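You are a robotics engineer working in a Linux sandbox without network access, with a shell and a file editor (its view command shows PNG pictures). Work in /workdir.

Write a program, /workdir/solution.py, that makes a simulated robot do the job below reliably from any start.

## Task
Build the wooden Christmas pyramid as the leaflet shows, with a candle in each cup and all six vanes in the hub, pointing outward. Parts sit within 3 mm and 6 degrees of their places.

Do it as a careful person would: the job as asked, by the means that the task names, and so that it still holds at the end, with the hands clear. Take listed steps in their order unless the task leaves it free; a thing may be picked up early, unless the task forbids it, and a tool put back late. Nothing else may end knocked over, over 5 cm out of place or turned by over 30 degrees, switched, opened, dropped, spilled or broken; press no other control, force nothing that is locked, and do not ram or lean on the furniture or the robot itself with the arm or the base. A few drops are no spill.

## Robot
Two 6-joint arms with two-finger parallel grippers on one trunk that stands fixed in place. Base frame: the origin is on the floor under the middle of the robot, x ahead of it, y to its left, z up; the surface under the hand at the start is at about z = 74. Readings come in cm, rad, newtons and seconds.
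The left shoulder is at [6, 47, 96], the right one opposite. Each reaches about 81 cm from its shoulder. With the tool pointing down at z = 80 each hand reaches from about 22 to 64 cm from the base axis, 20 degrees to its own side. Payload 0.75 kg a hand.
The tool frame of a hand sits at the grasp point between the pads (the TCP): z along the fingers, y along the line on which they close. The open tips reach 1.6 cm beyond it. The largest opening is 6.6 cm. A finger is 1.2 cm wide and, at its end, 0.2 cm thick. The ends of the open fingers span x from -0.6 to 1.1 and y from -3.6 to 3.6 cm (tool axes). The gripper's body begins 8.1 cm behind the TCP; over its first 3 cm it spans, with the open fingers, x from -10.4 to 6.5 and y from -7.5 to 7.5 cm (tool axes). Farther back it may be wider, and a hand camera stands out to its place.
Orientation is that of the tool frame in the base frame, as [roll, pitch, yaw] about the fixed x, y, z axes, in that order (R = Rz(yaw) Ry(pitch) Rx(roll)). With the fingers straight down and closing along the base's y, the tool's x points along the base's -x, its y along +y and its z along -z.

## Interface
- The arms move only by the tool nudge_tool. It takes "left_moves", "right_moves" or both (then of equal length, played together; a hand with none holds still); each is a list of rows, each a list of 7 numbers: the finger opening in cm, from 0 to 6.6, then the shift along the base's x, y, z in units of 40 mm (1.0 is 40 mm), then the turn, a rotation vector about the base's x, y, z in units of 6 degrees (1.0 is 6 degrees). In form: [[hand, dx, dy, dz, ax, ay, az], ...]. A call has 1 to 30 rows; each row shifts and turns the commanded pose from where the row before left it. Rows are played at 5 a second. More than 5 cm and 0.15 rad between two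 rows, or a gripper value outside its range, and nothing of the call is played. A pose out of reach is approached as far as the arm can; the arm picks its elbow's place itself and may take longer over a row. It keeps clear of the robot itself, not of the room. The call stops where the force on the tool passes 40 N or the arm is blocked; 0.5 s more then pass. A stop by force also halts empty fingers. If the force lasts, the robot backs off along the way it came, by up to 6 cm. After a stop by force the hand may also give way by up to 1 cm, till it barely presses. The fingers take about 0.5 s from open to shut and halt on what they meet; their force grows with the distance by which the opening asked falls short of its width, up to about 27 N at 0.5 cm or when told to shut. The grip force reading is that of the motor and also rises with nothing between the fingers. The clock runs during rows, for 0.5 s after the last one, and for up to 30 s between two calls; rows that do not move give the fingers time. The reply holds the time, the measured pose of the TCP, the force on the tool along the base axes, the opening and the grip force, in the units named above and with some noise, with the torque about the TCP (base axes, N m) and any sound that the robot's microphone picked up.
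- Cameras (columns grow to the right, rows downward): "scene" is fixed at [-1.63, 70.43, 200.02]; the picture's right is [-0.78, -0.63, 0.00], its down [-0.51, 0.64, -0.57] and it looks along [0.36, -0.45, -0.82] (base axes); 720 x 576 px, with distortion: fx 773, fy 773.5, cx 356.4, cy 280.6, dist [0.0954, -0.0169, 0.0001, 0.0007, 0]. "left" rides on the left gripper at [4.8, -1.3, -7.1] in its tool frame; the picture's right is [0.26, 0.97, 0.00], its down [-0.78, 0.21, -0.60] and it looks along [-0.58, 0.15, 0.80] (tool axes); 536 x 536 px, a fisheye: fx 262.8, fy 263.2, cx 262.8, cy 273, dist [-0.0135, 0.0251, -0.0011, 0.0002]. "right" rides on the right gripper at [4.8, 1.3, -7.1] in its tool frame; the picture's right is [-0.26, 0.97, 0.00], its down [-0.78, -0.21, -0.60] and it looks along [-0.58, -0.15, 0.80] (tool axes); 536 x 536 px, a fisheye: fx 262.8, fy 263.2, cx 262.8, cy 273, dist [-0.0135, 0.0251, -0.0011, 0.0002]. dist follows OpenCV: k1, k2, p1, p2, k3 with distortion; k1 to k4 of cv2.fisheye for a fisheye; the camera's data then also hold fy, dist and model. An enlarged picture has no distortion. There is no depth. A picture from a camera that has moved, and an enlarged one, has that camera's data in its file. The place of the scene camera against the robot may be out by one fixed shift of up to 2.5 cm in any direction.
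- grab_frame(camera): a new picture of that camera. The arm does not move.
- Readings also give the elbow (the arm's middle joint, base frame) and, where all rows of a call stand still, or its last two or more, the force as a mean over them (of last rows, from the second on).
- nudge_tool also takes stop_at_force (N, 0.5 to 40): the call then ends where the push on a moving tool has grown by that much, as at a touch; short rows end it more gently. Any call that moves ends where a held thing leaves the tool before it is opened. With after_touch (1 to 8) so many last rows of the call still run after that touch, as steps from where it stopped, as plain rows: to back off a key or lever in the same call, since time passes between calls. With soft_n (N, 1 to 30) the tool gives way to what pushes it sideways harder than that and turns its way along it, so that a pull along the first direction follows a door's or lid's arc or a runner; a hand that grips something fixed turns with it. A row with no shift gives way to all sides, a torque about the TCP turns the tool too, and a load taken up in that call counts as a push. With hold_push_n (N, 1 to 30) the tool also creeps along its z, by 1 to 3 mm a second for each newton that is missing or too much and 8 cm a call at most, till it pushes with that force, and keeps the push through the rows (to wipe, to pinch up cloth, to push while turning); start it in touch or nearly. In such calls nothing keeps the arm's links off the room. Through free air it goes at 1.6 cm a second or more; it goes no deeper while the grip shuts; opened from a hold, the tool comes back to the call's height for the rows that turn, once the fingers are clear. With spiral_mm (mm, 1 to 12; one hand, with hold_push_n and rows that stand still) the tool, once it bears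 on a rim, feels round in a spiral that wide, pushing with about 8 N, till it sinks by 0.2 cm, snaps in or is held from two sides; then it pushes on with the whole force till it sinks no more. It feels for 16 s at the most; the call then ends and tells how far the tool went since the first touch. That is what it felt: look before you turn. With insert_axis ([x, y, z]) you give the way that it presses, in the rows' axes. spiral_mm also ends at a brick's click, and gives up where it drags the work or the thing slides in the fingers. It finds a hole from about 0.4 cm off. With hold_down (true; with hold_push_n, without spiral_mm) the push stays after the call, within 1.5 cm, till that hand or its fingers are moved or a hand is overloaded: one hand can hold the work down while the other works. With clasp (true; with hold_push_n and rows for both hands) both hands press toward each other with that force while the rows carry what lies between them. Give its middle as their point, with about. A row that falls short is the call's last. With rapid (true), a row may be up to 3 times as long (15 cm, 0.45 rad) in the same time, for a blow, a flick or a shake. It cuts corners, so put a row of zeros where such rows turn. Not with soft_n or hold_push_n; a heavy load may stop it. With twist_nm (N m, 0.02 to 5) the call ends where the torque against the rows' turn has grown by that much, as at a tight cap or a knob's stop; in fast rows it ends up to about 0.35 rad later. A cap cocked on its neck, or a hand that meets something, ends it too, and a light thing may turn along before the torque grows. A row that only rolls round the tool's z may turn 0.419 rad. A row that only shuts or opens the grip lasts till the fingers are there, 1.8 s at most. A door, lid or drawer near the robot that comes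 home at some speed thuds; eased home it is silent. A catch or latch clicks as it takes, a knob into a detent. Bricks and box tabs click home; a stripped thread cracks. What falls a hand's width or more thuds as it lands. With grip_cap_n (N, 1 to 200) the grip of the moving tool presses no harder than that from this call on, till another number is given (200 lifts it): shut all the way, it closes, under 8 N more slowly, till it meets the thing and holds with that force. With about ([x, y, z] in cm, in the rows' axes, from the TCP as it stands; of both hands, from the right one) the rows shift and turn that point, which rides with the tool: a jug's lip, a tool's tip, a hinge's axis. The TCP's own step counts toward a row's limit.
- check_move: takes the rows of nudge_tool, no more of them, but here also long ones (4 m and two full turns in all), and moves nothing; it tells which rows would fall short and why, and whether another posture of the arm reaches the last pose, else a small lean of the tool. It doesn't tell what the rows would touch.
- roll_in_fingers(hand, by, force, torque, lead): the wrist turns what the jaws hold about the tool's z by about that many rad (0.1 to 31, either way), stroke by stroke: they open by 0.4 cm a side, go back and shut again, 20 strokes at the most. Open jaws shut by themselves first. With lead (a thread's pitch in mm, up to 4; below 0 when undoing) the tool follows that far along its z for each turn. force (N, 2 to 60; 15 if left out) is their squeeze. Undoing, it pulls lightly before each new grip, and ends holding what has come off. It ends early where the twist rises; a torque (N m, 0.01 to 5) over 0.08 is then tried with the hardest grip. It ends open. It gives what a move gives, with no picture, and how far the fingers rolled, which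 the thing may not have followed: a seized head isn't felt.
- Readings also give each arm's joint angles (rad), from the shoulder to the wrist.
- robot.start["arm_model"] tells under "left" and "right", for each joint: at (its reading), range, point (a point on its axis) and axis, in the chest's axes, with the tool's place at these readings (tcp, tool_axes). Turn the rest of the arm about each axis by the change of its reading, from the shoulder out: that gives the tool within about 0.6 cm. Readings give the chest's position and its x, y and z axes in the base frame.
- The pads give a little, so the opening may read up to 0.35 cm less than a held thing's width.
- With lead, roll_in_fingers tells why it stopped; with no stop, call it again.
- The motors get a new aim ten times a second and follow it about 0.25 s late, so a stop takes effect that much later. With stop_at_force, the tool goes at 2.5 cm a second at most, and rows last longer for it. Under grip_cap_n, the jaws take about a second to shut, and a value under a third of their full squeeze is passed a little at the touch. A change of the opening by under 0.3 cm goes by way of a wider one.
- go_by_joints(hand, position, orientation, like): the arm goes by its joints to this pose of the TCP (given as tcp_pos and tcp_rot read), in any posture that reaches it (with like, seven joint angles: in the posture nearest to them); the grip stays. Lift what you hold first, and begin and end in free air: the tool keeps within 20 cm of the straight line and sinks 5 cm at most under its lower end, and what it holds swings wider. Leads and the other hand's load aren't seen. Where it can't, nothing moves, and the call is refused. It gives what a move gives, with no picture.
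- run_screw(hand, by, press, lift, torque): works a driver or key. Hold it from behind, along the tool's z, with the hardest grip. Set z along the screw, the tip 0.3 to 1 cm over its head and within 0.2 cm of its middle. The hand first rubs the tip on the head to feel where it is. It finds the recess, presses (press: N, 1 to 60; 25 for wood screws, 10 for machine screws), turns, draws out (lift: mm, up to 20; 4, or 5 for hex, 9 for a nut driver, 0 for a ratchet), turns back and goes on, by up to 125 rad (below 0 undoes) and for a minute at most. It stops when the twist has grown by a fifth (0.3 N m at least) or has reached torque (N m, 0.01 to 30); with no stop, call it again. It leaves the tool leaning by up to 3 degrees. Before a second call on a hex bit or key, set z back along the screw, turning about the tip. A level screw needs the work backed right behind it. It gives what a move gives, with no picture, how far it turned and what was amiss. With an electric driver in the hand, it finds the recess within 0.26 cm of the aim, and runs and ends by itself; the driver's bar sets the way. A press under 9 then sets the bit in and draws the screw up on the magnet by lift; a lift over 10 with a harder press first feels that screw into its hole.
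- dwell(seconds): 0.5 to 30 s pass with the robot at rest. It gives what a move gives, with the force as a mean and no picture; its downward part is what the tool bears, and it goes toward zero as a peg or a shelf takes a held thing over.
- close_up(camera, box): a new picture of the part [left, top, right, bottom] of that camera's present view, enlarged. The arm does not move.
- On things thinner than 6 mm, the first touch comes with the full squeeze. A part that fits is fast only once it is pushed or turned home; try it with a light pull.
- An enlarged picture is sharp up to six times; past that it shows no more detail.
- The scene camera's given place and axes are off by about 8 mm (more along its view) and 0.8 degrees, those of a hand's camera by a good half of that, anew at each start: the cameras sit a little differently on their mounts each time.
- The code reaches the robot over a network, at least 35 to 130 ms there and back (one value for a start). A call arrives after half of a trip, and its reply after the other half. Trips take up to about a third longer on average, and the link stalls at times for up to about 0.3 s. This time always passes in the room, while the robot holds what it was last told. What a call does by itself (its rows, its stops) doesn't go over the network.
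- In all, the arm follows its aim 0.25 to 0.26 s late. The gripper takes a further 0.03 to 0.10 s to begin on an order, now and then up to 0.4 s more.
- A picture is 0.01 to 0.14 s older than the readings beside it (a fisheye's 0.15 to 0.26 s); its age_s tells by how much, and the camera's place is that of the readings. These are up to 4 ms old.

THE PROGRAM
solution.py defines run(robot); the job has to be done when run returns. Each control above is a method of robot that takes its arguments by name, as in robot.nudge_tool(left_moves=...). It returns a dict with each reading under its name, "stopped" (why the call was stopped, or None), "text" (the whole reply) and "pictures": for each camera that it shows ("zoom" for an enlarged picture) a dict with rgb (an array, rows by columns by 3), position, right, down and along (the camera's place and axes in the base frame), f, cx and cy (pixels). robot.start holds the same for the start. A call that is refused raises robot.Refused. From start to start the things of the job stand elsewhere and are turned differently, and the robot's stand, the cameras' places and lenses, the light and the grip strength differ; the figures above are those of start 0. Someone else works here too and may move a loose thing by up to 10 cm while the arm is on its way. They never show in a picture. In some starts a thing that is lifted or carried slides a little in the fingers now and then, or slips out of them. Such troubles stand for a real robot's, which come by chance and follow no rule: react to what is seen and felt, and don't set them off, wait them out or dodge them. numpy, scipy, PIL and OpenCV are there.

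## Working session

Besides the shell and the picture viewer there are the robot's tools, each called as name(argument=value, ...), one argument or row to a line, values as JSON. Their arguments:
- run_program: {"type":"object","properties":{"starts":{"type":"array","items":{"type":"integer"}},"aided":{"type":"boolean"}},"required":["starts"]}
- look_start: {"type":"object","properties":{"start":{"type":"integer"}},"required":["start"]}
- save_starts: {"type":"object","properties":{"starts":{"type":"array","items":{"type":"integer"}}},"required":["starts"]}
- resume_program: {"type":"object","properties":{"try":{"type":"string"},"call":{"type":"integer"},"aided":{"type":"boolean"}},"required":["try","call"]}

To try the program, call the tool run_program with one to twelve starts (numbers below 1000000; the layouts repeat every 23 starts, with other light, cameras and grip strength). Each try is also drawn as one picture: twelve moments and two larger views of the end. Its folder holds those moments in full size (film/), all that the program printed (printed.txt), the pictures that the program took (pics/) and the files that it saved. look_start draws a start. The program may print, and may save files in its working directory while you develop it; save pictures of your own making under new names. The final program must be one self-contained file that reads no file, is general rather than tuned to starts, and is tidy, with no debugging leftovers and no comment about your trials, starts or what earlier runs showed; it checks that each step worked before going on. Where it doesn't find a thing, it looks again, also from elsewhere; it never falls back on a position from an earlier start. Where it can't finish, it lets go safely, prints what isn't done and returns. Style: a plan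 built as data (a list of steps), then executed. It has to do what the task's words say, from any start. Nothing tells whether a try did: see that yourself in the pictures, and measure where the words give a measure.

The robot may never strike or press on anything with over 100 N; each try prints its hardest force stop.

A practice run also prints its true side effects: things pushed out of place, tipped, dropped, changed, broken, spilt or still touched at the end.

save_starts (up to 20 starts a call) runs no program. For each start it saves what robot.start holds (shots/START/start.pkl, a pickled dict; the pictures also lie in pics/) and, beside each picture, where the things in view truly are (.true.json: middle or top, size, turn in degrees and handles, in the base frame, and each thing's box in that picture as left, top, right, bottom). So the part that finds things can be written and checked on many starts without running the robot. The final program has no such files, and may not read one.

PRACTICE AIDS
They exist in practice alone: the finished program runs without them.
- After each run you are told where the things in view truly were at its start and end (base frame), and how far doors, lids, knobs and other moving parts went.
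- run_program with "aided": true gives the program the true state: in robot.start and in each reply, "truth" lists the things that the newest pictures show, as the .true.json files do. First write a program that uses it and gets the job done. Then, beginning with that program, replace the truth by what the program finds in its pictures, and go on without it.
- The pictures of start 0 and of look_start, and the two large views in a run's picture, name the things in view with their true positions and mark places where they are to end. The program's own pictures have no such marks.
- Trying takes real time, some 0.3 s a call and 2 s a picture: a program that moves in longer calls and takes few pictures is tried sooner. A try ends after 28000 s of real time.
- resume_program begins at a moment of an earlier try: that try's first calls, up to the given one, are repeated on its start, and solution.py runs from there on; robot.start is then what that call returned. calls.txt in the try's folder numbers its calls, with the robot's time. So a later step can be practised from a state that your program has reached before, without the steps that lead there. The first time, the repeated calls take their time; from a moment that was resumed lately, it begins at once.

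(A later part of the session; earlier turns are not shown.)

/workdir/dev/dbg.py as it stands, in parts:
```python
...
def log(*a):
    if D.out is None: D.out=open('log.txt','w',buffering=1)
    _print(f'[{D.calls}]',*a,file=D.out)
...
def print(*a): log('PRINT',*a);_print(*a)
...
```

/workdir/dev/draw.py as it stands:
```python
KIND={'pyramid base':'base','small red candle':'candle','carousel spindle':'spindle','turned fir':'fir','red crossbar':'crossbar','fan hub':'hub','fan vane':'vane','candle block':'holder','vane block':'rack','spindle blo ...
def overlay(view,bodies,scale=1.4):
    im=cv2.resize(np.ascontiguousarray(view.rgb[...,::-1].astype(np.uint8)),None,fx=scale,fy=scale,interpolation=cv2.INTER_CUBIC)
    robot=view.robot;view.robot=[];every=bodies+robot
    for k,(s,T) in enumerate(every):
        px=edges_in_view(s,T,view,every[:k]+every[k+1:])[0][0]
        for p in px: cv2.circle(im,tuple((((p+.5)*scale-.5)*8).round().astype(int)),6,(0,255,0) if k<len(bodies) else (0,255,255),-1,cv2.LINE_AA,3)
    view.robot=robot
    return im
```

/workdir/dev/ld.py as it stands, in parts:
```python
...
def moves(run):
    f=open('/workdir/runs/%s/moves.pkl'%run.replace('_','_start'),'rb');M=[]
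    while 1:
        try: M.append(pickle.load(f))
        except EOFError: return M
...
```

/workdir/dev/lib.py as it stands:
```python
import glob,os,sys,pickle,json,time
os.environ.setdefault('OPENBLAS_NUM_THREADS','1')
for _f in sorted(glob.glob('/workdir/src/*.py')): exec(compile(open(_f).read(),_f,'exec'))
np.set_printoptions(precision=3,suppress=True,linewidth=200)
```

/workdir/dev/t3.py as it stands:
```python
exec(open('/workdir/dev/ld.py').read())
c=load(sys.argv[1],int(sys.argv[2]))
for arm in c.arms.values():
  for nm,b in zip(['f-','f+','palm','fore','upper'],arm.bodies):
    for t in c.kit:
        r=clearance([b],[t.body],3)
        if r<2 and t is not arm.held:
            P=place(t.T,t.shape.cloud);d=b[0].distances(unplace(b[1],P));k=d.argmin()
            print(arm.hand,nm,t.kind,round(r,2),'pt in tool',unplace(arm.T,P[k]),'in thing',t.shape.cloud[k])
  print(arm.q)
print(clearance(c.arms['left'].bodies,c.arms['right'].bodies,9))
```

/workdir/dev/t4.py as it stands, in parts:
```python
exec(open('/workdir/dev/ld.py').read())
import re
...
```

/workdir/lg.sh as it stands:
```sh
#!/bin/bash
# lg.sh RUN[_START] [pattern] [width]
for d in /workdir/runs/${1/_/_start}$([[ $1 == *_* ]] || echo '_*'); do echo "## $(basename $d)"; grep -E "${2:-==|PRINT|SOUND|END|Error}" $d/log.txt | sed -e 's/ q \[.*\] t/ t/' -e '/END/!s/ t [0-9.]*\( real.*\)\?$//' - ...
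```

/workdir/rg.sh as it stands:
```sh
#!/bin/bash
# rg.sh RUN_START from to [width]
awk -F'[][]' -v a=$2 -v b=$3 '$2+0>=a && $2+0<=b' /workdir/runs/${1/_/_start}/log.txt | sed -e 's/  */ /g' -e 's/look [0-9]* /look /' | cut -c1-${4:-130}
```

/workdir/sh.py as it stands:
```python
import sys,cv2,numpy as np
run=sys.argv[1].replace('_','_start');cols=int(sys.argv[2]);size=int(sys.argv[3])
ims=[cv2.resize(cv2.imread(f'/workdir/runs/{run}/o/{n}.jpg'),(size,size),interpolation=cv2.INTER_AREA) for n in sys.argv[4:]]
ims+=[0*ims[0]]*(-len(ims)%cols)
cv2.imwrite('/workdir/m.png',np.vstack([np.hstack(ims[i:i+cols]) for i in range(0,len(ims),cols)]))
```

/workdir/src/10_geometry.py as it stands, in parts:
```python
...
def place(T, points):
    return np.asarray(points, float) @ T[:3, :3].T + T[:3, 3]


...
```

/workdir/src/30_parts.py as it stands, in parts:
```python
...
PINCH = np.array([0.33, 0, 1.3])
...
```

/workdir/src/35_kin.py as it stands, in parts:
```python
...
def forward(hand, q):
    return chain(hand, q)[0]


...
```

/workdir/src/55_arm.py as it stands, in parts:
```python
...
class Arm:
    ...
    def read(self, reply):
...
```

run_program(
  starts=[46,28,32,34,37,45,25,26,52,53,54,24],
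  aided=true,
)

```text
start 46: the program ran to its end; ended at 1727 s after 1146 calls; force stops 0; side effects: none; picture: runs/025_start46/film.png
truly, at the start (base frame, cm): pyramid base middle [51.9, 6.3, 83.0], turned -102.0 degrees; small red candle middle [35.3, 35.8, 78.1], turned -97.0 degrees; small red candle middle [34.8, 31.8, 78.1], turned -97.0 degrees; small red candle middle [34.3, 27.9, 78.1], turned -97.0 degrees; small red candle middle [33.8, 23.9, 78.1], turned -97.0 degrees; carousel spindle middle [43.1, 35.7, 83.4], turned -73.0 degrees; turned fir middle [60.2, 24.9, 78.0], turned -69.0 degrees; red crossbar middle [69.0, 39.8, 74.6], turned 152.0 degrees; fan hub middle [55.5, -17.7, 76.6], turned -89.0 degrees; fan vane middle [41.2, -11.1, 76.6], turned -2.0 degrees; fan vane middle [41.1, -16.1, 76.6], turned -2.0 degrees; fan vane middle [58.9, -28.5, 75.0], turned 35.0 degrees; fan vane middle [31.7, -28.4, 75.9], turned -62.0 degrees; fan vane middle [47.2, -30.5, 75.0], turned -23.0 degrees; fan vane middle [46.9, -46.0, 75.0], turned 50.0 degrees; candle block middle [34.6, 29.9, 75.0], turned -97.0 degrees
truly, at the end (base frame, cm): pyramid base middle [52.0, 6.3, 83.0], turned -102.0 degrees; small red candle middle [56.9, -1.5, 79.8], turned -57.0 degrees; small red candle middle [59.7, 11.3, 79.8], turned 108.0 degrees; small red candle middle [44.3, 1.3, 79.8], turned -178.0 degrees; small red candle middle [47.0, 14.0, 79.8], turned -132.0 degrees; carousel spindle middle [52.0, 6.3, 86.1], turned 100.0 degrees; turned fir middle [52.0, 6.2, 82.6], turned -6.0 degrees; red crossbar middle [52.0, 6.3, 91.1], turned 78.0 degrees; fan hub middle [51.9, 6.3, 95.8], turned -27.0 degrees; fan vane middle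 [45.2, 9.7, 95.5], turned 153.0 degrees; fan vane middle [51.7, 13.8, 95.5], turned 90.0 degrees; fan vane middle [52.3, -1.3, 95.5], turned -87.0 degrees; fan vane middle [58.4, 10.3, 95.5], turned 32.0 degrees; fan vane middle [58.7, 2.8, 95.5], turned -27.0 degrees; fan vane middle [45.6, 2.1, 95.5], turned -147.0 degrees; candle block middle [34.7, 29.8, 75.0], turned -97.0 degrees
The pyramid is built.

start 28: the program ran to its end; ended at 1887 s after 1248 calls; force stops 0; side effects: none; picture: runs/025_start28/film.png
truly, at the start (base frame, cm): pyramid base middle [54.5, 0.4, 83.0], turned 19.0 degrees; small red candle middle [34.6, 28.9, 78.1], turned -84.0 degrees; small red candle middle [35.0, 25.0, 78.1], turned -84.0 degrees; small red candle middle [35.4, 21.0, 78.1], turned -84.0 degrees; small red candle middle [35.9, 17.0, 78.1], turned -84.0 degrees; carousel spindle middle [49.2, 41.6, 83.9], turned 66.0 degrees; turned fir middle [55.5, 20.8, 78.0], turned 65.0 degrees; red crossbar middle [70.9, 22.7, 74.6], turned -8.0 degrees; fan hub middle [46.5, -22.9, 76.6], turned 96.0 degrees; fan vane middle [33.3, -4.3, 75.0], turned 46.0 degrees; fan vane middle [59.8, -32.2, 75.0], turned -105.0 degrees; fan vane middle [31.6, -40.2, 75.0], turned -112.0 degrees; fan vane middle [41.2, -31.5, 76.6], turned 0.0 degrees; fan vane middle [31.1, -26.7, 75.0], turned 75.0 degrees; fan vane middle [57.7, -42.9, 75.0], turned -23.0 degrees; vane block middle [37.0, -29.0, 75.3], turned -90.0 degrees
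truly, at the end (base frame, cm): pyramid base middle [54.5, 0.4, 83.0], turned 19.0 degrees; small red candle middle [46.3, 4.4, 79.8], turned -117.0 degrees; small red candle middle [62.8, -3.6, 79.8], turned -145.0 degrees; small red candle middle [58.6, 8.7, 79.8], turned 79.0 degrees; small red candle middle [50.6, -7.8, 79.8], turned -56.0 degrees; carousel spindle middle [54.5, 0.4, 86.1], turned 122.0 degrees; turned fir middle [54.6, 0.4, 82.6], turned 3.0 degrees; red crossbar middle [54.6, 0.4, 91.1], turned -161.0 degrees; fan hub middle [54.6, 0.4, 95.8], turned -51.0 degrees; fan vane middle [57.2, 7.5, 95.5], turned 69.0 degrees; fan vane middle [59.4, -5.4, 95.5], turned -50.0 degrees; fan vane middle [47.1, -0.8, 95.5], turned -171.0 degrees; fan vane middle [49.8, 6.2, 95.5], turned 130.0 degrees; fan vane middle [52.1, -6.8, 95.5], turned -108.0 degrees; fan vane middle [62.0, 1.6, 95.5], turned 9.0 degrees; vane block middle [37.2, -29.0, 75.3], turned -89.0 degrees
Setback: the crossbar is not where it was
The pyramid is built.

start 32: the program ran to its end; ended at 2007 s after 1366 calls; force stops 0; side effects: none; picture: runs/025_start32/film.png
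truly, at the start (base frame, cm): pyramid base middle [54.2, -1.1, 83.0], turned 174.0 degrees; small red candle middle [33.9, 25.2, 78.1], turned -84.0 degrees; small red candle middle [34.3, 21.2, 78.1], turned -84.0 degrees; small red candle middle [34.8, 17.3, 78.1], turned -84.0 degrees; small red candle middle [35.2, 13.3, 78.1], turned -84.0 degrees; carousel spindle middle [47.8, 43.6, 83.9], turned 152.0 degrees; turned fir middle [32.7, 34.2, 78.0], turned -80.0 degrees; red crossbar middle [69.9, 21.2, 74.6], turned -103.0 degrees; fan hub middle [62.8, -20.8, 76.6], turned -88.0 degrees; fan vane middle [34.3, 1.9, 75.0], turned 137.0 degrees; fan vane middle [49.8, -21.1, 75.0], turned 102.0 degrees; fan vane middle [56.6, -48.7, 75.0], turned -13.0 degrees; fan vane middle [63.5, -36.1, 75.0], turned -51.0 degrees; fan vane middle [39.8, -31.9, 76.6], turned 10.0 degrees; fan vane middle [40.7, -36.8, 76.6], turned 10.0 degrees; candle block middle [34.5, 19.3, 75.0], turned -84.0 degrees
truly, at the end (base frame, cm): pyramid base middle [54.2, -1.2, 83.0], turned 174.0 degrees; small red candle middle [47.0, -7.0, 79.8], turned 54.0 degrees; small red candle middle [61.4, 4.5, 79.8], turned 129.0 degrees; small red candle middle [48.4, 6.0, 79.8], turned -98.0 degrees; small red candle middle [60.0, -8.3, 79.8], turned -108.0 degrees; carousel spindle middle [54.2, -1.2, 86.1], turned 175.0 degrees; turned fir middle [54.2, -1.2, 82.6], turned -14.0 degrees; red crossbar middle [54.2, -1.2, 91.1], turned 174.0 degrees; fan hub middle [54.2, -1.2, 95.8], turned -13.0 degrees; fan vane middle [61.6, -2.9, 95.5], turned -13.0 degrees; fan vane middle [56.5, -8.4, 95.5], turned -72.0 degrees; fan vane middle [46.8, 0.5, 95.5], turned 167.0 degrees; fan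 vane middle [49.0, -6.7, 95.5], turned -133.0 degrees; fan vane middle [51.9, 6.0, 95.5], turned 107.0 degrees; fan vane middle [59.4, 4.3, 95.5], turned 47.0 degrees; vane block middle [34.3, -25.3, 75.3], turned -80.0 degrees
Setback: the candle does not go in
Setback: the right arm stopped: stopped in row 10 (right hand): the held thing left the tool; the commanded pose is now the measured one
The pyramid is built.

start 34: the program ran to its end; ended at 1904 s after 1305 calls; force stops 0; side effects: none; picture: runs/025_start34/film.png
truly, at the start (base frame, cm): pyramid base middle [52.4, 0.5, 83.0], turned -93.0 degrees; small red candle middle [34.1, 32.6, 78.1], turned -96.0 degrees; small red candle middle [33.7, 28.6, 78.1], turned -96.0 degrees; small red candle middle [33.3, 24.7, 78.1], turned -96.0 degrees; small red candle middle [32.9, 20.7, 78.1], turned -96.0 degrees; carousel spindle middle [51.5, 20.4, 83.4], turned -130.0 degrees; turned fir middle [31.7, 10.7, 78.0], turned 111.0 degrees; red crossbar middle [64.7, 22.0, 74.6], turned -109.0 degrees; fan hub middle [57.9, -35.0, 76.6], turned -163.0 degrees; fan vane middle [43.2, -19.2, 76.6], turned -1.0 degrees; fan vane middle [33.6, -13.1, 75.0], turned -172.0 degrees; fan vane middle [62.0, -19.8, 75.0], turned 106.0 degrees; fan vane middle [47.3, -33.5, 75.0], turned -97.0 degrees; fan vane middle [33.5, -26.5, 75.0], turned -104.0 degrees; fan vane middle [39.1, -45.7, 76.1], turned 67.0 degrees; candle block middle [33.5, 26.7, 75.0], turned -96.0 degrees
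truly, at the end (base frame, cm): pyramid base middle [50.0, -1.4, 83.0], turned -76.0 degrees; small red candle middle [42.1, 3.3, 79.8], turned -161.0 degrees; small red candle middle [57.9, -6.2, 79.8], turned -127.0 degrees; small red candle middle [54.8, 6.4, 79.8], turned 63.0 degrees; small red candle middle [45.3, -9.3, 79.8], turned 13.0 degrees; carousel spindle middle [50.0, -1.4, 86.1], turned -99.0 degrees; turned fir middle [50.0, -1.3, 82.6], turned 72.0 degrees; red crossbar middle [50.0, -1.4, 91.1], turned -76.0 degrees; fan hub middle [49.9, -1.4, 95.8], turned 146.0 degrees; fan vane middle [43.1, -4.8, 95.5], turned -154.0 degrees; fan vane middle [56.7, 1.9, 95.5], turned 26.0 degrees; fan vane middle [43.6, 2.8, 95.5], turned 146.0 degrees; fan vane middle [50.4, 6.1, 95.5], turned 86.0 degrees; fan vane middle [56.3, -5.6, 95.5], turned -32.0 degrees; fan vane middle [49.6, -9.0, 95.5], turned -91.0 degrees; vane block middle [38.8, -31.7, 75.3], turned -90.0 degrees
Setback: the vane is not where it was
The pyramid is built.

start 37: the program ran to its end; ended at 1448 s after 1012 calls; force stops 0; side effects: none; picture: runs/025_start37/film.png
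truly, at the start (base frame, cm): pyramid base middle [40.2, 11.8, 83.0], turned -74.0 degrees; small red candle middle [30.1, 44.4, 78.1], turned -83.0 degrees; small red candle middle [30.6, 40.4, 78.1], turned -83.0 degrees; small red candle middle [31.1, 36.5, 78.1], turned -83.0 degrees; small red candle middle [31.6, 32.5, 78.1], turned -83.0 degrees; carousel spindle middle [61.9, 51.2, 83.4], turned 171.0 degrees; turned fir middle [42.2, 47.6, 78.0], turned -52.0 degrees; red crossbar middle [59.2, 19.0, 74.6], turned 99.0 degrees; fan hub middle [55.9, -9.1, 76.6], turned -85.0 degrees; fan vane middle [44.4, -7.6, 75.0], turned -12.0 degrees; fan vane middle [32.3, -45.8, 75.0], turned -96.0 degrees; fan vane middle [35.4, -17.4, 76.6], turned 3.0 degrees; fan vane middle [47.2, -19.3, 75.0], turned 23.0 degrees; fan vane middle [57.7, -29.2, 75.0], turned 20.0 degrees; fan vane middle [44.0, -36.3, 75.0], turned -34.0 degrees; candle block middle [30.8, 38.4, 75.0], turned -83.0 degrees
truly, at the end (base frame, cm): pyramid base middle [40.2, 11.8, 83.0], turned -74.0 degrees; small red candle middle [32.1, 16.3, 79.8], turned -105.0 degrees; small red candle middle [35.7, 3.8, 79.8], turned 166.0 degrees; small red candle middle [48.2, 7.2, 79.8], turned -15.0 degrees; small red candle middle [44.7, 19.8, 79.8], turned -89.0 degrees; carousel spindle middle [40.1, 11.8, 86.1], turned 73.0 degrees; turned fir middle [40.2, 11.7, 82.6], turned -159.0 degrees; red crossbar middle [40.2, 11.8, 91.1], turned 106.0 degrees; fan hub middle [40.2, 11.8, 95.8], turned -165.0 degrees; fan vane middle [42.4, 19.0, 95.5], turned 72.0 degrees; fan vane middle [45.5, 6.4, 95.5], turned -45.0 degrees; fan vane middle [38.2, 4.4, 95.5], turned -106.0 degrees; fan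 vane middle [34.8, 17.1, 95.5], turned 135.0 degrees; fan vane middle [47.5, 13.6, 95.5], turned 14.0 degrees; fan vane middle [32.9, 9.8, 95.5], turned -165.0 degrees; candle block middle [30.8, 38.4, 75.0], turned -83.0 degrees
The pyramid is built.

start 45: the program ran to its end; ended at 1864 s after 1248 calls; force stops 0; side effects: none; picture: runs/025_start45/film.png
truly, at the start (base frame, cm): pyramid base middle [51.4, 0.7, 83.0], turned -93.0 degrees; small red candle middle [33.3, 27.8, 78.1], turned -95.0 degrees; small red candle middle [32.9, 23.8, 78.1], turned -95.0 degrees; small red candle middle [32.6, 19.9, 78.1], turned -95.0 degrees; small red candle middle [32.2, 15.9, 78.1], turned -95.0 degrees; carousel spindle middle [47.0, 20.4, 83.9], turned -72.0 degrees; turned fir middle [41.5, 42.7, 78.0], turned 41.0 degrees; red crossbar middle [66.5, 22.6, 74.6], turned 86.0 degrees; fan hub middle [62.7, -29.6, 76.6], turned 7.0 degrees; fan vane middle [32.7, -46.7, 75.0], turned -93.0 degrees; fan vane middle [34.1, -9.5, 75.0], turned -139.0 degrees; fan vane middle [31.2, 4.6, 75.0], turned 76.0 degrees; fan vane middle [62.9, -17.8, 75.0], turned -21.0 degrees; fan vane middle [41.2, -36.5, 76.6], turned 0.0 degrees; fan vane middle [54.3, -44.0, 75.0], turned 144.0 degrees; candle block middle [32.7, 21.8, 75.0], turned -95.0 degrees
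truly, at the end (base frame, cm): pyramid base middle [51.4, 0.7, 83.0], turned -93.0 degrees; small red candle middle [57.6, -6.1, 79.8], turned 177.0 degrees; small red candle middle [58.3, 6.8, 79.8], turned 102.0 degrees; small red candle middle [44.6, -5.5, 79.8], turned 161.0 degrees; small red candle middle [45.3, 7.6, 79.8], turned -95.0 degrees; carousel spindle middle [51.4, 0.7, 86.1], turned 48.0 degrees; turned fir middle [51.5, 0.7, 82.6], turned -63.0 degrees; red crossbar middle [51.5, 0.7, 91.1], turned 87.0 degrees; fan hub middle [51.4, 0.8, 95.8], turned -131.0 degrees; fan vane middle [43.9, 2.0, 95.5], turned 172.0 degrees; fan vane middle [56.4, 6.5, 95.5], turned 49.0 degrees; fan vane middle [58.8, -0.7, 95.5], turned -11.0 degrees; fan vane middle [46.5, -5.0, 95.5], turned -130.0 degrees; fan vane middle [49.0, 8.0, 95.5], turned 109.0 degrees; fan vane middle [53.8, -6.4, 95.5], turned -71.0 degrees; vane block middle [37.1, -28.9, 75.3], turned -90.0 degrees
Setback: the hub is not where it was
The pyramid is built.

start 25: the program ran to its end; ended at 1822 s after 1254 calls; force stops 0; side effects: none; picture: runs/025_start25/film.png
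truly, at the start (base frame, cm): pyramid base middle [57.2, 16.5, 83.0], turned -87.0 degrees; small red candle middle [41.2, 44.8, 78.1], turned -81.0 degrees; small red candle middle [41.9, 40.8, 78.1], turned -81.0 degrees; small red candle middle [42.5, 36.9, 78.1], turned -81.0 degrees; small red candle middle [43.1, 32.9, 78.1], turned -81.0 degrees; carousel spindle middle [55.9, 59.5, 83.4], turned -160.0 degrees; turned fir middle [60.1, 36.7, 78.0], turned -21.0 degrees; red crossbar middle [75.9, 36.8, 74.6], turned -91.0 degrees; fan hub middle [68.2, -13.3, 76.6], turned -43.0 degrees; fan vane middle [36.6, -15.3, 75.0], turned -100.0 degrees; fan vane middle [52.0, -1.0, 75.0], turned -51.0 degrees; fan vane middle [38.6, 13.2, 75.0], turned 95.0 degrees; fan vane middle [52.5, -33.1, 75.0], turned -124.0 degrees; fan vane middle [54.3, -14.0, 75.0], turned -97.0 degrees; fan vane middle [45.8, -23.8, 76.6], turned 0.0 degrees; vane block middle [41.6, -11.3, 75.3], turned -90.0 degrees
truly, at the end (base frame, cm): pyramid base middle [52.5, 16.6, 83.0], turned -73.0 degrees; small red candle middle [60.7, 12.3, 79.8], turned -44.0 degrees; small red candle middle [56.8, 24.7, 79.8], turned -13.0 degrees; small red candle middle [48.2, 8.5, 79.8], turned -88.0 degrees; small red candle middle [44.4, 20.9, 79.8], turned -86.0 degrees; carousel spindle middle [52.5, 16.6, 86.1], turned 126.0 degrees; turned fir middle [52.4, 16.6, 82.6], turned -36.0 degrees; red crossbar middle [52.6, 16.6, 91.1], turned 107.0 degrees; fan hub middle [52.4, 16.7, 95.8], turned -123.0 degrees; fan vane middle [49.2, 23.5, 95.5], turned 114.0 degrees; fan vane middle [56.6, 23.0, 95.5], turned 56.0 degrees; fan vane middle [48.3, 10.3, 95.5], turned -123.0 degrees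; fan vane middle [55.8, 9.9, 95.5], turned -63.0 degrees; fan vane middle [60.0, 16.2, 95.5], turned -3.0 degrees; fan vane middle [44.9, 17.1, 95.5], turned 177.0 degrees; candle block middle [42.3, 38.8, 75.0], turned -82.0 degrees
Setback: the crossbar is not where it was
The pyramid is built.

start 26: the program ran to its end; ended at 2247 s after 1506 calls; force stops 0; side effects: none; picture: runs/025_start26/film.png
truly, at the start (base frame, cm): pyramid base middle [59.5, 11.7, 83.0], turned -103.0 degrees; small red candle middle [39.1, 44.3, 78.1], turned -95.0 degrees; small red candle middle [38.8, 40.3, 78.1], turned -95.0 degrees; small red candle middle [38.5, 36.3, 78.1], turned -95.0 degrees; small red candle middle [38.2, 32.3, 78.1], turned -95.0 degrees; carousel spindle middle [49.9, 52.9, 83.9], turned -22.0 degrees; turned fir middle [41.2, 9.0, 78.0], turned -88.0 degrees; red crossbar middle [57.0, 30.5, 74.6], turned -18.0 degrees; fan hub middle [58.3, -21.9, 76.6], turned -70.0 degrees; fan vane middle [56.2, -13.3, 75.0], turned 174.0 degrees; fan vane middle [44.5, -5.6, 76.6], turned 0.0 degrees; fan vane middle [44.4, -10.6, 76.6], turned 0.0 degrees; fan vane middle [48.2, -25.4, 75.0], turned -83.0 degrees; fan vane middle [60.7, -35.7, 75.0], turned -52.0 degrees; fan vane middle [47.0, -43.7, 75.0], turned -124.0 degrees; candle block middle [38.7, 38.3, 75.0], turned -95.0 degrees
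truly, at the end (base frame, cm): pyramid base middle [57.4, 12.4, 83.0], turned -89.0 degrees; small red candle middle [51.0, 5.9, 79.8], turned -74.0 degrees; small red candle middle [63.9, 18.9, 79.8], turned 122.0 degrees; small red candle middle [64.0, 6.0, 79.8], turned 177.0 degrees; small red candle middle [50.9, 18.9, 79.8], turned -134.0 degrees; carousel spindle middle [57.4, 12.4, 86.1], turned -105.0 degrees; turned fir middle [57.5, 12.5, 82.6], turned -104.0 degrees; red crossbar middle [57.5, 12.4, 91.1], turned 91.0 degrees; fan hub middle [57.4, 12.5, 95.8], turned 176.0 degrees; fan vane middle [53.2, 6.1, 95.5], turned -123.0 degrees; fan vane middle [54.1, 19.3, 95.5], turned 116.0 degrees; fan vane middle [49.8, 12.8, 95.5], turned 179.0 degrees; fan vane middle [61.6, 18.8, 95.5], turned 56.0 degrees; fan vane middle [65.0, 12.0, 95.5], turned -4.0 degrees; fan vane middle [60.8, 5.7, 95.5], turned -64.0 degrees; candle block middle [38.8, 38.3, 75.0], turned -95.0 degrees
Setback: the candle does not go in
Setback: the spindle is not where it was
The pyramid is built.

start 52: the program ran to its end; ended at 1950 s after 1351 calls; force stops 11, the hardest at 44 N; side effects: none; picture: runs/025_start52/film.png
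truly, at the start (base frame, cm): pyramid base middle [50.9, 13.4, 83.0], turned -78.0 degrees; small red candle middle [28.8, 43.2, 78.1], turned -73.0 degrees; small red candle middle [30.0, 39.4, 78.1], turned -73.0 degrees; small red candle middle [31.1, 35.6, 78.1], turned -73.0 degrees; small red candle middle [32.3, 31.7, 78.1], turned -73.0 degrees; carousel spindle middle [58.3, 59.3, 83.9], turned -169.0 degrees; turned fir middle [51.3, 36.7, 78.0], turned 22.0 degrees; red crossbar middle [64.0, 45.9, 74.6], turned 0.0 degrees; fan hub middle [49.9, -11.6, 76.6], turned -66.0 degrees; fan vane middle [29.1, 13.1, 75.0], turned -164.0 degrees; fan vane middle [36.2, -6.5, 76.6], turned 0.0 degrees; fan vane middle [36.2, -11.5, 76.6], turned 0.0 degrees; fan vane middle [27.9, -31.7, 75.0], turned -95.0 degrees; fan vane middle [36.2, -21.5, 76.6], turned 0.0 degrees; fan vane middle [51.6, -25.7, 75.0], turned -7.0 degrees; vane block middle [32.0, -14.0, 75.3], turned -90.0 degrees
truly, at the end (base frame, cm): pyramid base middle [46.9, 15.5, 83.0], turned -93.0 degrees; small red candle middle [53.0, 8.6, 79.8], turned -3.0 degrees; small red candle middle [40.7, 22.4, 79.8], turned -155.0 degrees; small red candle middle [53.8, 21.6, 79.8], turned -75.0 degrees; small red candle middle [40.0, 9.3, 79.8], turned -138.0 degrees; carousel spindle middle [46.9, 15.5, 86.1], turned 139.0 degrees; turned fir middle [46.9, 15.4, 82.6], turned 62.0 degrees; red crossbar middle [46.9, 15.4, 91.1], turned -93.0 degrees; fan hub middle [46.9, 15.4, 95.8], turned -119.0 degrees; fan vane middle [43.2, 8.8, 95.5], turned -119.0 degrees; fan vane middle [54.5, 15.5, 95.5], turned 1.0 degrees; fan vane middle [50.8, 8.9, 95.4], turned -59.0 degrees; fan vane middle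 [50.7, 22.0, 95.5], turned 61.0 degrees; fan vane middle [43.1, 21.9, 95.5], turned 121.0 degrees; fan vane middle [39.4, 15.4, 95.5], turned -179.0 degrees; candle block middle [30.8, 37.4, 75.0], turned -72.0 degrees
Setback: the left arm stopped: stopped in row 3 (left hand): the force on the tool passed its limit at 41 N (the readings are from after the stop); the commanded pose is now the measured one
Setback: the left arm stopped: stopped in row 3 (left hand): the force on the tool passed its limit at 40 N (the readings are from after the stop); the commanded pose is now the measured one
Setback: the left arm stopped: stopped in row 3 (left hand): the force on the tool passed its limit at 41 N (the readings are from after the stop); the commanded pose is now the measured one
Setback: the left arm stopped: stopped in row 3 (left hand): the force on the tool passed its limit at 41 N (the readings are from after the stop); the commanded pose is now the measured one
Setback: the left arm stopped: stopped in row 3 (left hand): the force on the tool passed its limit at 40 N (the readings are from after the stop); the commanded pose is now the measured one
Setback: the left arm stopped: stopped in row 3 (left hand): the force on the tool passed its limit at 40 N (the readings are from after the stop); the commanded pose is now the measured one
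Setback: the left arm stopped: stopped in row 3 (left hand): the force on the tool passed its limit at 44 N (the readings are from after the stop); the commanded pose is now the measured one
Setback: the left arm stopped: stopped in row 3 (left hand): the force on the tool passed its limit at 41 N (the readings are from after the stop); the commanded pose is now the measured one
Setback: the left arm stopped: stopped in row 3 (left hand): the force on the tool passed its limit at 41 N (the readings are from after the stop); the commanded pose is now the measured one
Setback: the left arm stopped: stopped in row 3 (left hand): the force on the tool passed its limit at 42 N (the readings are from after the stop); the commanded pose is now the measured one
Setback: the left arm stopped: stopped in row 3 (left hand): the force on the tool passed its limit at 42 N (the readings are from after the stop); the commanded pose is now the measured one
Setback: the base is not where it was
Setback: the base is not where it was
The pyramid is built.

start 53: the program ran to its end; ended at 1956 s after 1239 calls; force stops 0; side effects: none; picture: runs/025_start53/film.png
truly, at the start (base frame, cm): pyramid base middle [55.8, 2.8, 83.0], turned -89.0 degrees; small red candle middle [33.7, 35.2, 78.1], turned -78.0 degrees; small red candle middle [34.5, 31.3, 78.1], turned -78.0 degrees; small red candle middle [35.4, 27.4, 78.1], turned -78.0 degrees; small red candle middle [36.3, 23.5, 78.1], turned -78.0 degrees; carousel spindle middle [49.2, 41.8, 83.9], turned 141.0 degrees; turned fir middle [32.1, 9.8, 78.0], turned -159.0 degrees; red crossbar middle [65.3, 31.5, 74.6], turned -134.0 degrees; fan hub middle [58.2, -18.2, 76.6], turned -53.0 degrees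; fan vane middle [35.0, -7.7, 75.0], turned 133.0 degrees; fan vane middle [44.4, -19.7, 75.0], turned 97.0 degrees; fan vane middle [43.0, -49.1, 75.0], turned -2.0 degrees; fan vane middle [41.2, -31.5, 76.6], turned 0.0 degrees; fan vane middle [62.8, -33.8, 75.0], turned 109.0 degrees; fan vane middle [37.5, -43.3, 76.0], turned 0.0 degrees; candle block middle [35.0, 29.4, 75.0], turned -78.0 degrees
truly, at the end (base frame, cm): pyramid base middle [55.8, 2.8, 83.0], turned -89.0 degrees; small red candle middle [49.2, 9.2, 79.8], turned -148.0 degrees; small red candle middle [62.2, 9.4, 79.8], turned 106.0 degrees; small red candle middle [49.4, -3.8, 79.8], turned 134.0 degrees; small red candle middle [62.5, -3.6, 79.8], turned -149.0 degrees; carousel spindle middle [55.9, 2.8, 86.1], turned -95.0 degrees; turned fir middle [55.9, 2.8, 82.6], turned -12.0 degrees; red crossbar middle [55.9, 2.7, 91.1], turned 91.0 degrees; fan hub middle [55.8, 2.8, 95.8], turned -163.0 degrees; fan vane middle [54.2, -4.6, 95.5], turned -103.0 degrees; fan vane middle [61.4, -2.3, 95.5], turned -43.0 degrees; fan vane middle [57.6, 10.2, 95.5], turned 77.0 degrees; fan vane middle [50.2, 8.0, 95.5], turned 137.0 degrees; fan vane middle [63.1, 5.1, 95.5], turned 17.0 degrees; fan vane middle [48.6, 0.4, 95.5], turned -161.0 degrees; candle block middle [35.0, 29.5, 75.0], turned -78.0 degrees
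The pyramid is built.

start 54: the program ran to its end; ended at 1881 s after 1250 calls; force stops 0; side effects: none; picture: runs/025_start54/film.png
truly, at the start (base frame, cm): pyramid base middle [51.1, -3.3, 83.0], turned 90.0 degrees; small red candle middle [27.9, 29.2, 78.1], turned -78.0 degrees; small red candle middle [28.8, 25.3, 78.1], turned -78.0 degrees; small red candle middle [29.7, 21.4, 78.1], turned -78.0 degrees; small red candle middle [30.5, 17.5, 78.1], turned -78.0 degrees; carousel spindle middle [38.2, 24.6, 83.4], turned 103.0 degrees; turned fir middle [30.6, -2.9, 78.0], turned 42.0 degrees; red crossbar middle [58.3, 24.1, 74.6], turned 53.0 degrees; fan hub middle [57.5, -26.9, 76.6], turned -75.0 degrees; fan vane middle [41.7, -20.1, 75.0], turned -177.0 degrees; fan vane middle [30.7, -13.6, 75.0], turned 177.0 degrees; fan vane middle [26.3, -34.9, 75.0], turned 86.0 degrees; fan vane middle [45.4, -29.6, 75.0], turned -13.0 degrees; fan vane middle [48.8, -41.0, 75.0], turned -10.0 degrees; fan vane middle [34.7, -44.8, 75.3], turned 93.0 degrees; vane block middle [32.0, -34.0, 75.3], turned -90.0 degrees
truly, at the end (base frame, cm): pyramid base middle [51.2, -3.3, 83.0], turned 90.0 degrees; small red candle middle [44.7, 3.2, 79.8], turned -135.0 degrees; small red candle middle [57.7, -9.8, 79.8], turned -54.0 degrees; small red candle middle [57.7, 3.2, 79.8], turned 105.0 degrees; small red candle middle [44.7, -9.8, 79.8], turned 149.0 degrees; carousel spindle middle [51.2, -3.3, 86.1], turned -24.0 degrees; turned fir middle [51.1, -3.2, 82.6], turned -58.0 degrees; red crossbar middle [51.3, -3.4, 91.1], turned -90.0 degrees; fan hub middle [51.2, -3.3, 95.8], turned -176.0 degrees; fan vane middle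 [48.0, -10.2, 95.5], turned -114.0 degrees; fan vane middle [54.5, 3.5, 95.5], turned 64.0 degrees; fan vane middle [43.6, -3.7, 95.5], turned -177.0 degrees; fan vane middle [55.5, -9.6, 95.5], turned -55.0 degrees; fan vane middle [58.8, -2.8, 95.5], turned 4.0 degrees; fan vane middle [47.0, 3.0, 95.5], turned 124.0 degrees; vane block middle [32.0, -34.0, 75.3], turned -90.0 degrees
The pyramid is built.

start 24: the program ran to its end; ended at 1674 s after 1125 calls; force stops 0; side effects: none; picture: runs/025_start24/film.png
truly, at the start (base frame, cm): pyramid base middle [52.9, 11.3, 83.0], turned -167.0 degrees; small red candle middle [32.8, 41.7, 78.1], turned -74.0 degrees; small red candle middle [33.9, 37.8, 78.1], turned -74.0 degrees; small red candle middle [35.0, 34.0, 78.1], turned -74.0 degrees; small red candle middle [36.1, 30.1, 78.1], turned -74.0 degrees; carousel spindle middle [50.3, 43.9, 84.4], turned -89.0 degrees; turned fir middle [63.3, 30.7, 78.0], turned -76.0 degrees; red crossbar middle [67.5, 45.6, 74.6], turned -149.0 degrees; fan hub middle [64.5, -9.1, 76.6], turned -3.0 degrees; fan vane middle [46.8, -11.7, 75.0], turned 90.0 degrees; fan vane middle [34.2, 18.9, 75.0], turned -110.0 degrees; fan vane middle [32.7, -32.8, 75.0], turned -101.0 degrees; fan vane middle [35.8, -6.6, 76.0], turned -96.0 degrees; fan vane middle [57.1, -21.1, 75.0], turned -178.0 degrees; fan vane middle [43.2, -34.5, 75.3], turned 85.0 degrees; candle block middle [34.5, 35.9, 75.0], turned -74.0 degrees
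truly, at the end (base frame, cm): pyramid base middle [47.9, 12.4, 83.0], turned 175.0 degrees; small red candle middle [42.0, 19.5, 79.8], turned -19.0 degrees; small red candle middle [54.9, 18.3, 79.8], turned -51.0 degrees; small red candle middle [53.7, 5.3, 79.8], turned 85.0 degrees; small red candle middle [40.8, 6.6, 79.8], turned -98.0 degrees; carousel spindle middle [47.9, 12.4, 86.1], turned -109.0 degrees; turned fir middle [47.8, 12.4, 82.6], turned 177.0 degrees; red crossbar middle [47.8, 12.5, 91.1], turned 175.0 degrees; fan hub middle [47.9, 12.4, 95.8], turned -39.0 degrees; fan vane middle [55.0, 15.2, 95.5], turned 21.0 degrees; fan vane middle [40.8, 9.8, 95.5], turned -159.0 degrees; fan vane middle [53.8, 7.6, 95.5], turned -39.0 degrees; fan vane middle [46.6, 5.0, 95.5], turned -100.0 degrees; fan vane middle [42.1, 17.3, 95.5], turned 139.0 degrees; fan vane middle [49.0, 19.9, 95.5], turned 81.0 degrees; candle block middle [34.5, 35.9, 75.0], turned -74.0 degrees
Setback: the jaws missed the vane
The pyramid is built.
```

```bash
cd /workdir; cp -r src bak/src_d; grep -H 'Setback\|SOUND' runs/025_*/log.txt | sed -e 's/runs.025_start//' -e 's/.log.txt//' -e 's/PRINT Setback: the//' | cut -c1-60 | paste -sd' '; ./lg.sh 025_52 | cut -c1-700
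```

```text
24:[680]  jaws missed the vane 25:[499]  crossbar is not where it was 26:[248]  candle does not go in 26:[519]  spindle is not where it was 28:[468]  crossbar is not where it was 32:[238]  candle does not go in 32:[670]  right arm stopped: stopped in row 10 (right hand): 34:[668]  vane is not where it was 45:[594]  hub is not where it was 52:[83]  left arm stopped: stopped in row 3 (left hand): the 52:[103]  left arm stopped: stopped in row 3 (left hand): th 52:[122]  left arm stopped: stopped in row 3 (left hand): th 52:[141]  left arm stopped: stopped in row 3 (left hand): th 52:[161]  left arm stopped: stopped in row 3 (left hand): th 52:[182]  left arm stopped: stopped in row 3 (left hand): th 52:[203]  left arm stopped: stopped in row 3 (left hand): th 52:[222]  left arm stopped: stopped in row 3 (left hand): th 52:[242]  left arm stopped: stopped in row 3 (left hand): th 52:[262]  left arm stopped: stopped in row 3 (left hand): th 52:[282]  left arm stopped: stopped in row 3 (left hand): th 52:[298]  base is not where it was 52:[307]  base is not where it was
## 025_start52
[0] survey  [40] missing [] [40] pick candle left w 1.4 tilt 39  [58] seat candle left w 1.4 tilt 37  [83] ! left arm stopped: stopped in row 3 (left hand): the force on the tool passed its limit at 41 N (the readings are from after [84] seat candle left w 1.4 tilt 38  [103] ! left arm stopped: stopped in row 3 (left hand): the force on the tool passed its limit at 40 N (the readings are from afte [104] seat candle left w 1.4 tilt 38  [122] ! left arm stopped: stopped in row 3 (left hand): the force on the tool passed its limit at 41 N (the readings are from afte [123] seat candle left w 1.4 tilt 38  [131] MOVED base [50.9, 13.4, 83.0] [50.4, 13.3, 83.0] hands [59. 8. 87.] [56. -7.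 87.] [141
```

```bash
cd /workdir && ./rg.sh 025_52 72 84 | cut -c1-140; ./rg.sh 025_52 99 103 | cut -c1-140; echo; ./rg.sh 025_26 120 200 | grep -v 'settle\|went' | cut -c1-150 | head -30
```

```text
[75] settle 6 [-4.5 -2.94 -5.87]
[77] look l bas:62/1.8mm/0.2d can:100/0.2mm/0.4d
[79] look r bas:65/3.7mm/0.9d can:94/1.7mm/0.5d
[83] STOPPED stopped in row 3 (left hand): the force on the tool passed its limit at 41 N (the readings are from after the stop); 
[83] -> candle est [59.68 7.87 83.94] tilt 2 TRUE [59.3, 8.3, 84.0] yaw 12.0 tilt 2
[83] PRINT Setback: the left arm stopped: stopped in row 3 (left hand): the force on the tool passed its limit at 41 N (the readin
[84] jaws l 0 1.28 moved [-0.33 0.58 -0.22] [-1.9 2.6 0.1]
[84] == seat candle left w 1.4 tilt 38 skew 0 q [ 0.76 0.91 1.04 -0.63 0.74 1.06] t 142.0 real 177 cpu 14
[100] look r bas:55/0.2mm/0.1d can:93/0.8mm/0.0d
[103] STOPPED stopped in row 3 (left hand): the force on the tool passed its limit at 40 N (the readings are from after the stop);
[103] -> candle est [59.52 8.06 83.98] tilt 2 TRUE [59.1, 8.5, 84.0] yaw 12.0 tilt 2
[103] PRINT Setback: the left arm stopped: stopped in row 3 (left hand): the force on the tool passed its limit at 40 N (the readi

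[120] look l can:84/0.7mm/0.3d
[122] look l spi:85/0.5mm/0.1d hol:93/0.3mm/0.1d can:80/0.4mm/0.1d can:87/0.3mm/0.2d can:82/0.2mm/0.0d sta:98/0.2mm/0.0d
[125] look l can:82/1.0mm/0.3d
[128] look l can:93/0.1mm/0.2d
[130] jaws l 0 1.25 moved [0.02 0.2 0.11] [ 3.1 -1.9 0.2]
[133] look l can:96/1.2mm/0.6d
[133] -> candle est [37.91 36.62 81.66] tilt 0 TRUE [38.4, 36.4, 81.6] yaw -94.0 tilt 1
[133] == seat candle left w 1.4 tilt 70 skew 0 q [ 0.8 0.97 1.28 -1.93 0.63 2.24] t 227.8 real 497 cpu 20
[137] look l bas:88/1.4mm/0.1d
[139] look l bas:78/0.1mm/0.0d lea:92/1.2mm/0.1d can:97/0.7mm/1.1d
[147] look l bas:90/0.4mm/0.2d can:96/0.3mm/0.4d
[149] look r bas:86/0.3mm/0.1d can:94/0.1mm/0.2d
[153] look l bas:89/0.9mm/0.5d can:97/0.1mm/0.0d
[155] look r bas:88/0.3mm/0.1d can:96/0.1mm/0.0d
[159] lined up above 0.4 off 2.6
[162] lower 1.54 -> 1.34 (0.90) False
[165] look l bas:88/1.5mm/0.7d can:99/0.0mm/0.0d
[167] look r bas:85/0.4mm/0.2d can:96/0.1mm/0.0d
[171] lined up above 3.4 off 0.5
[174] lower 1.84 -> 1.38 (0.90) False
[179] look l bas:90/1.2mm/0.5d can:89/0.1mm/0.1d
[181] look r bas:83/0.7mm/0.3d can:95/0.3mm/0.3d
[185] lined up above 3.3 off 0.4
[189] lower 1.83 -> 1.33 (0.90) False
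[192] look l bas:90/1.3mm/0.6d can:96/0.2mm/0.2d
[194] look r bas:83/0.2mm/0.2d can:95/0.4mm/0.6d
[195] == MOVED base [56.7, 14.0, 83.0] [56.9, 13.5, 83.0] hands [61. 7. 85.] [ 59. -10. 86.]
[196] lined up above 3.6 off 0.4
[200] lower 1.86 -> 1.42 (0.90) False
```

```bash
cd /workdir && python3 sh.py 025_52 3 440 63 77 79; cp m.png a.png; python3 sh.py 025_26 3 440 139 165 167; python3 -c "
import cv2,numpy as np
cv2.imwrite('m.png',np.vstack([cv2.imread('a.png'),cv2.imread('m.png')]))"; ls runs/025_start52/o | sort -n | awk -F. '$1>55&&$1<70' | paste -sd' '; python3 dev/t3.py 025_26 165; ./rg.sh 025_26 168 190 | grep went
```

```text
58.jpg 62.jpg 64.jpg
left f- base 0.58 pt in tool [ 2.823 -0.65  -5.042] in thing [-7.165  0.05   9.917]
left f+ base 0.38 pt in tool [-1.936  1.063 -6.776] in thing [-5.51  0.   15.  ]
left palm base -0.07 pt in tool [-1.658 -0.111 -7.562] in thing [-6.675  0.846 15.   ]
[ 0.793  0.935  1.244 -1.826  0.604  2.161]
[ 0.59   0.874  1.203  1.152  0.459 -2.41 ]
4.349213609836675
[172] went [-0.3 1.3 -3.3] miss [ 0.5 -0.8 -0.2] F [-5.4 5. 3.5]
[173] went [ 0.7 -0.8 -0.6] miss [-0.2 0. -2.9] F [-8.7 5.8 7. ]
[174] went [ 0.1 -0.5 -0.7] miss [-0.3 0.5 -2.8] F [-0.4 -0.3 3.8]
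[186] went [ 0.8 0.4 -3.6] miss [-0.6 -0.3 0.1] F [-6.4 5.3 3.6]
[187] went [ 0.1 -0.8 -1.1] miss [-0.7 0.4 -2.4] F [ 2.1 -1.2 2.2]
[188] went [ 0.1 0.2 -0.1] miss [-0.8 0.2 -3.4] F [-1.3 3.9 3.2]
[189] went [-0. -0.1 -0.2] miss [-0.8 0.3 -3.3] F [ 2.1 -1.7 2.2][ WARN:0@0.019] global loadsave.cpp:275 findDecoder imread_('/workdir/runs/025_start52/o/63.jpg'): can't open/read file: check file path/integrity
Traceback (most recent call last):
  File "/workdir/sh.py", line 3, in <module>
    ims=[cv2.resize(cv2.imread(f'/workdir/runs/{run}/o/{n}.jpg'),(size,size),interpolation=cv2.INTER_AREA) for n in sys.argv[4:]]
         ~~~~~~~~~~^^^^^^^^^^^^^^^^^^^^^^^^^^^^^^^^^^^^^^^^^^^^^^^^^^^^^^^^^^^^^^^^^^^^^^^^^^^^^^^^^^^^^^^
cv2.error: OpenCV(4.12.0) /io/opencv/modules/imgproc/src/resize.cpp:4208: error: (-215:Assertion failed) !ssize.empty() in function 'resize'

Traceback (most recent call last):
  File "<string>", line 3, in <module>
    cv2.imwrite('m.png',np.vstack([cv2.imread('a.png'),cv2.imread('m.png')]))
                        ~~~~~~~~~^^^^^^^^^^^^^^^^^^^^^^^^^^^^^^^^^^^^^^^^^^^
ValueError: all the input array dimensions except for the concatenation axis must match exactly, but along dimension 1, the array at index 0 has size 1440 and the array at index 1 has size 1320
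```

View /workdir/m.png

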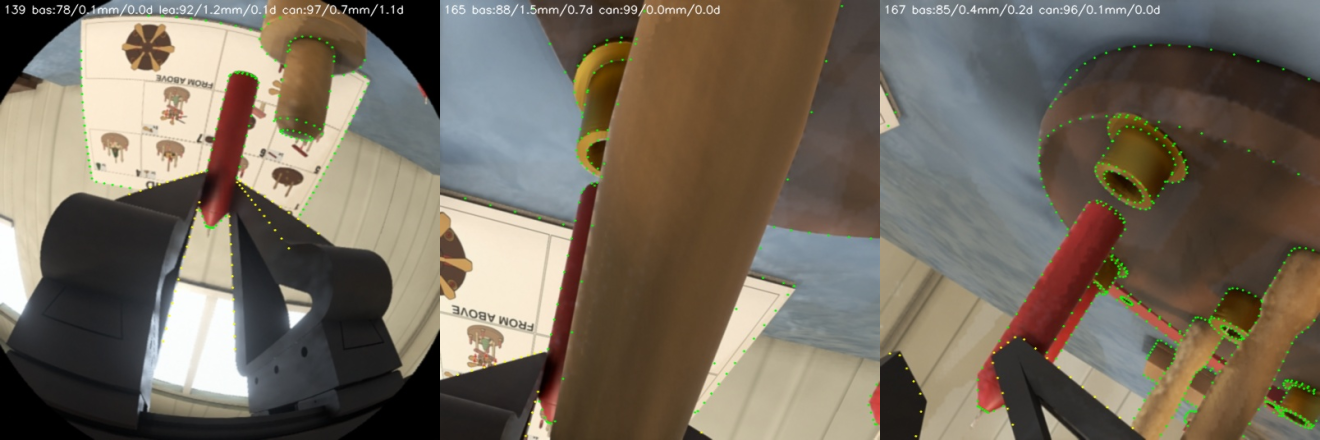

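```bash
cd /workdir && python3 sh.py 025_52 3 400 62 64 79; ./rg.sh 025_52 283 330 | grep '\->\|MOVED'
```

```text
[286] == MOVED base [49.9, 13.3, 83.1] [49.4, 13.3, 83.0] hands [57. 7. 87.] [55. -9. 86.]
[288] lower 4.45 -> 4.40 (3.90) False
[298] -> candle est [57.63 7.42 83.91] tilt 1 TRUE [57.3, 7.8, 83.9] yaw 10.0 tilt 1
[303] -> True base est [49.66 12.97 83.05] tilt 0 TRUE [49.3, 13.2, 83.0] yaw -84.0 tilt 0
[305] == MOVED base [49.4, 13.3, 83.0] [46.9, 15.5, 83.0] hands [55. 12. 92.] [ 27. -47. 106.]
[307] -> candle est [55.29 12.02 88.72] tilt 4 TRUE [54.9, 12.5, 88.7] yaw -67.0 tilt 3
[312] -> True base est [47.24 15.18 83.05] tilt 0 TRUE [46.9, 15.5, 83.0] yaw -93.0 tilt 0
```

View /workdir/m.png

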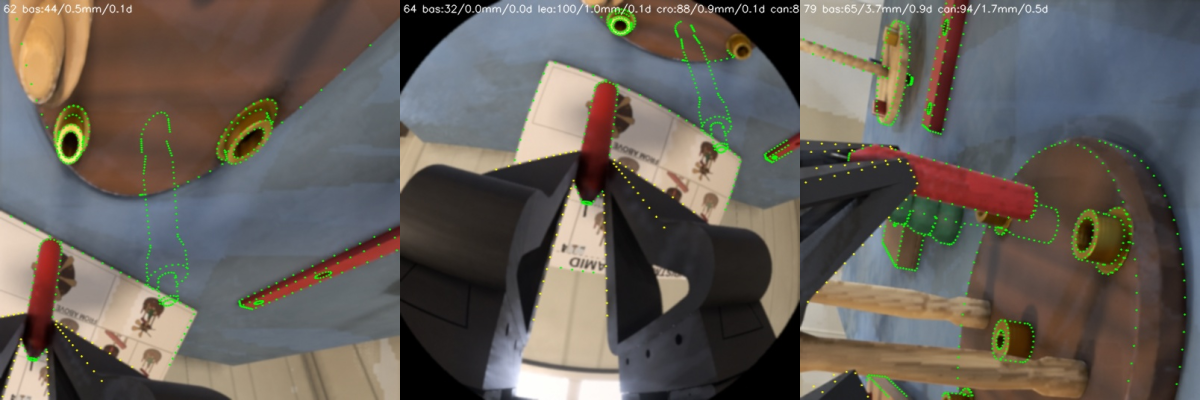

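```bash
cd /workdir && cat > dev/t5.py <<'E'
import re,glob,numpy as np,collections
S=collections.defaultdict(list)
for f in sorted(glob.glob('/workdir/runs/02[45]_*/log.txt')):
    for m in re.finditer(r'\[(\d+)\]\s+settle (\d) \[([^\]]*)\]',open(f).read()):
        S[int(m[2])].append((np.linalg.norm([float(x) for x in m[3].split()]),f.split('/')[-2].replace('start','')+':'+m[1]))
for k in sorted(S): print(k,len(S[k]),[(round(float(a),1),b) for a,b in sorted(S[k])[::-1] if '_52' not in b][:5])
E
python3 dev/t5.py; cat > dev/t6.py <<'E'
exec(open('/workdir/dev/ld.py').read())
R=[]
for d in sorted(glob.glob('/workdir/runs/025_*')):
    run=d.split('/')[-1].replace('start','');M=moves(run)
    for m in M:
        n,h,a,q0,goal,q1=m[:6]
        if a and not a[0]: continue
        p=[place(forward(h,q),PINCH) for q in (q0,goal,q1)]
        if norm(p[1]-p[0])<2: R.append((norm(p[1]-p[2]),norm(p[1]-p[0]),run,n))
print([(round(float(a),2),round(float(b),2),r,n) for a,b,r,n in sorted(R)[::-1] if '_52' not in r][:12])
print([(round(float(a),2),round(float(b),2),n) for a,b,r,n in R if '_52' in r and 64<n<84])
E
python3 dev/t6.py
```

```text
1 554 [(3.8, '025_46:565'), (3.8, '024_31:375'), (3.8, '024_12:601'), (3.7, '024_27:576'), (3.7, '024_31:428')]
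2 144 [(3.7, '025_24:1090'), (3.4, '024_20:754'), (3.2, '025_53:1180'), (3.1, '024_29:1142'), (3.1, '024_30:496')]
3 48 [(2.8, '025_34:946'), (2.4, '025_32:427'), (2.4, '024_2:126'), (2.4, '025_32:1314'), (2.2, '025_34:337')]
4 26 [(2.9, '024_30:913'), (2.9, '025_26:238'), (1.9, '025_46:169'), (1.8, '024_21:776'), (1.6, '024_17:133')]
5 11 [(2.3, '025_28:108'), (1.9, '025_54:494'), (1.4, '025_53:513'), (1.3, '024_21:970'), (1.2, '024_31:479')]
6 28 [(2.8, '024_2:902'), (2.7, '025_26:1158'), (2.4, '025_25:467'), (1.9, '024_17:594'), (1.4, '025_46:227')]
[(1.42, 0.72, '025_53', 458), (1.19, 1.03, '025_54', 966), (1.02, 0.57, '025_54', 965), (0.8, 1.18, '025_54', 967), (0.74, 1.2, '025_26', 234), (0.73, 0.47, '025_54', 723), (0.72, 1.19, '025_54', 490), (0.69, 0.54, '025_54', 67), (0.66, 0.45, '025_32', 1176), (0.65, 0.72, '025_54', 491), (0.64, 1.25, '025_54', 832), (0.63, 1.34, '025_46', 362)]
[(0.77, 0.8, 70), (0.78, 0.77, 71), (0.77, 0.78, 72), (0.76, 0.77, 73), (0.76, 0.76, 74), (0.79, 0.76, 75), (1.95, 1.79, 80), (1.93, 1.95, 81), (1.89, 1.93, 82), (1.86, 1.89, 83)]
```

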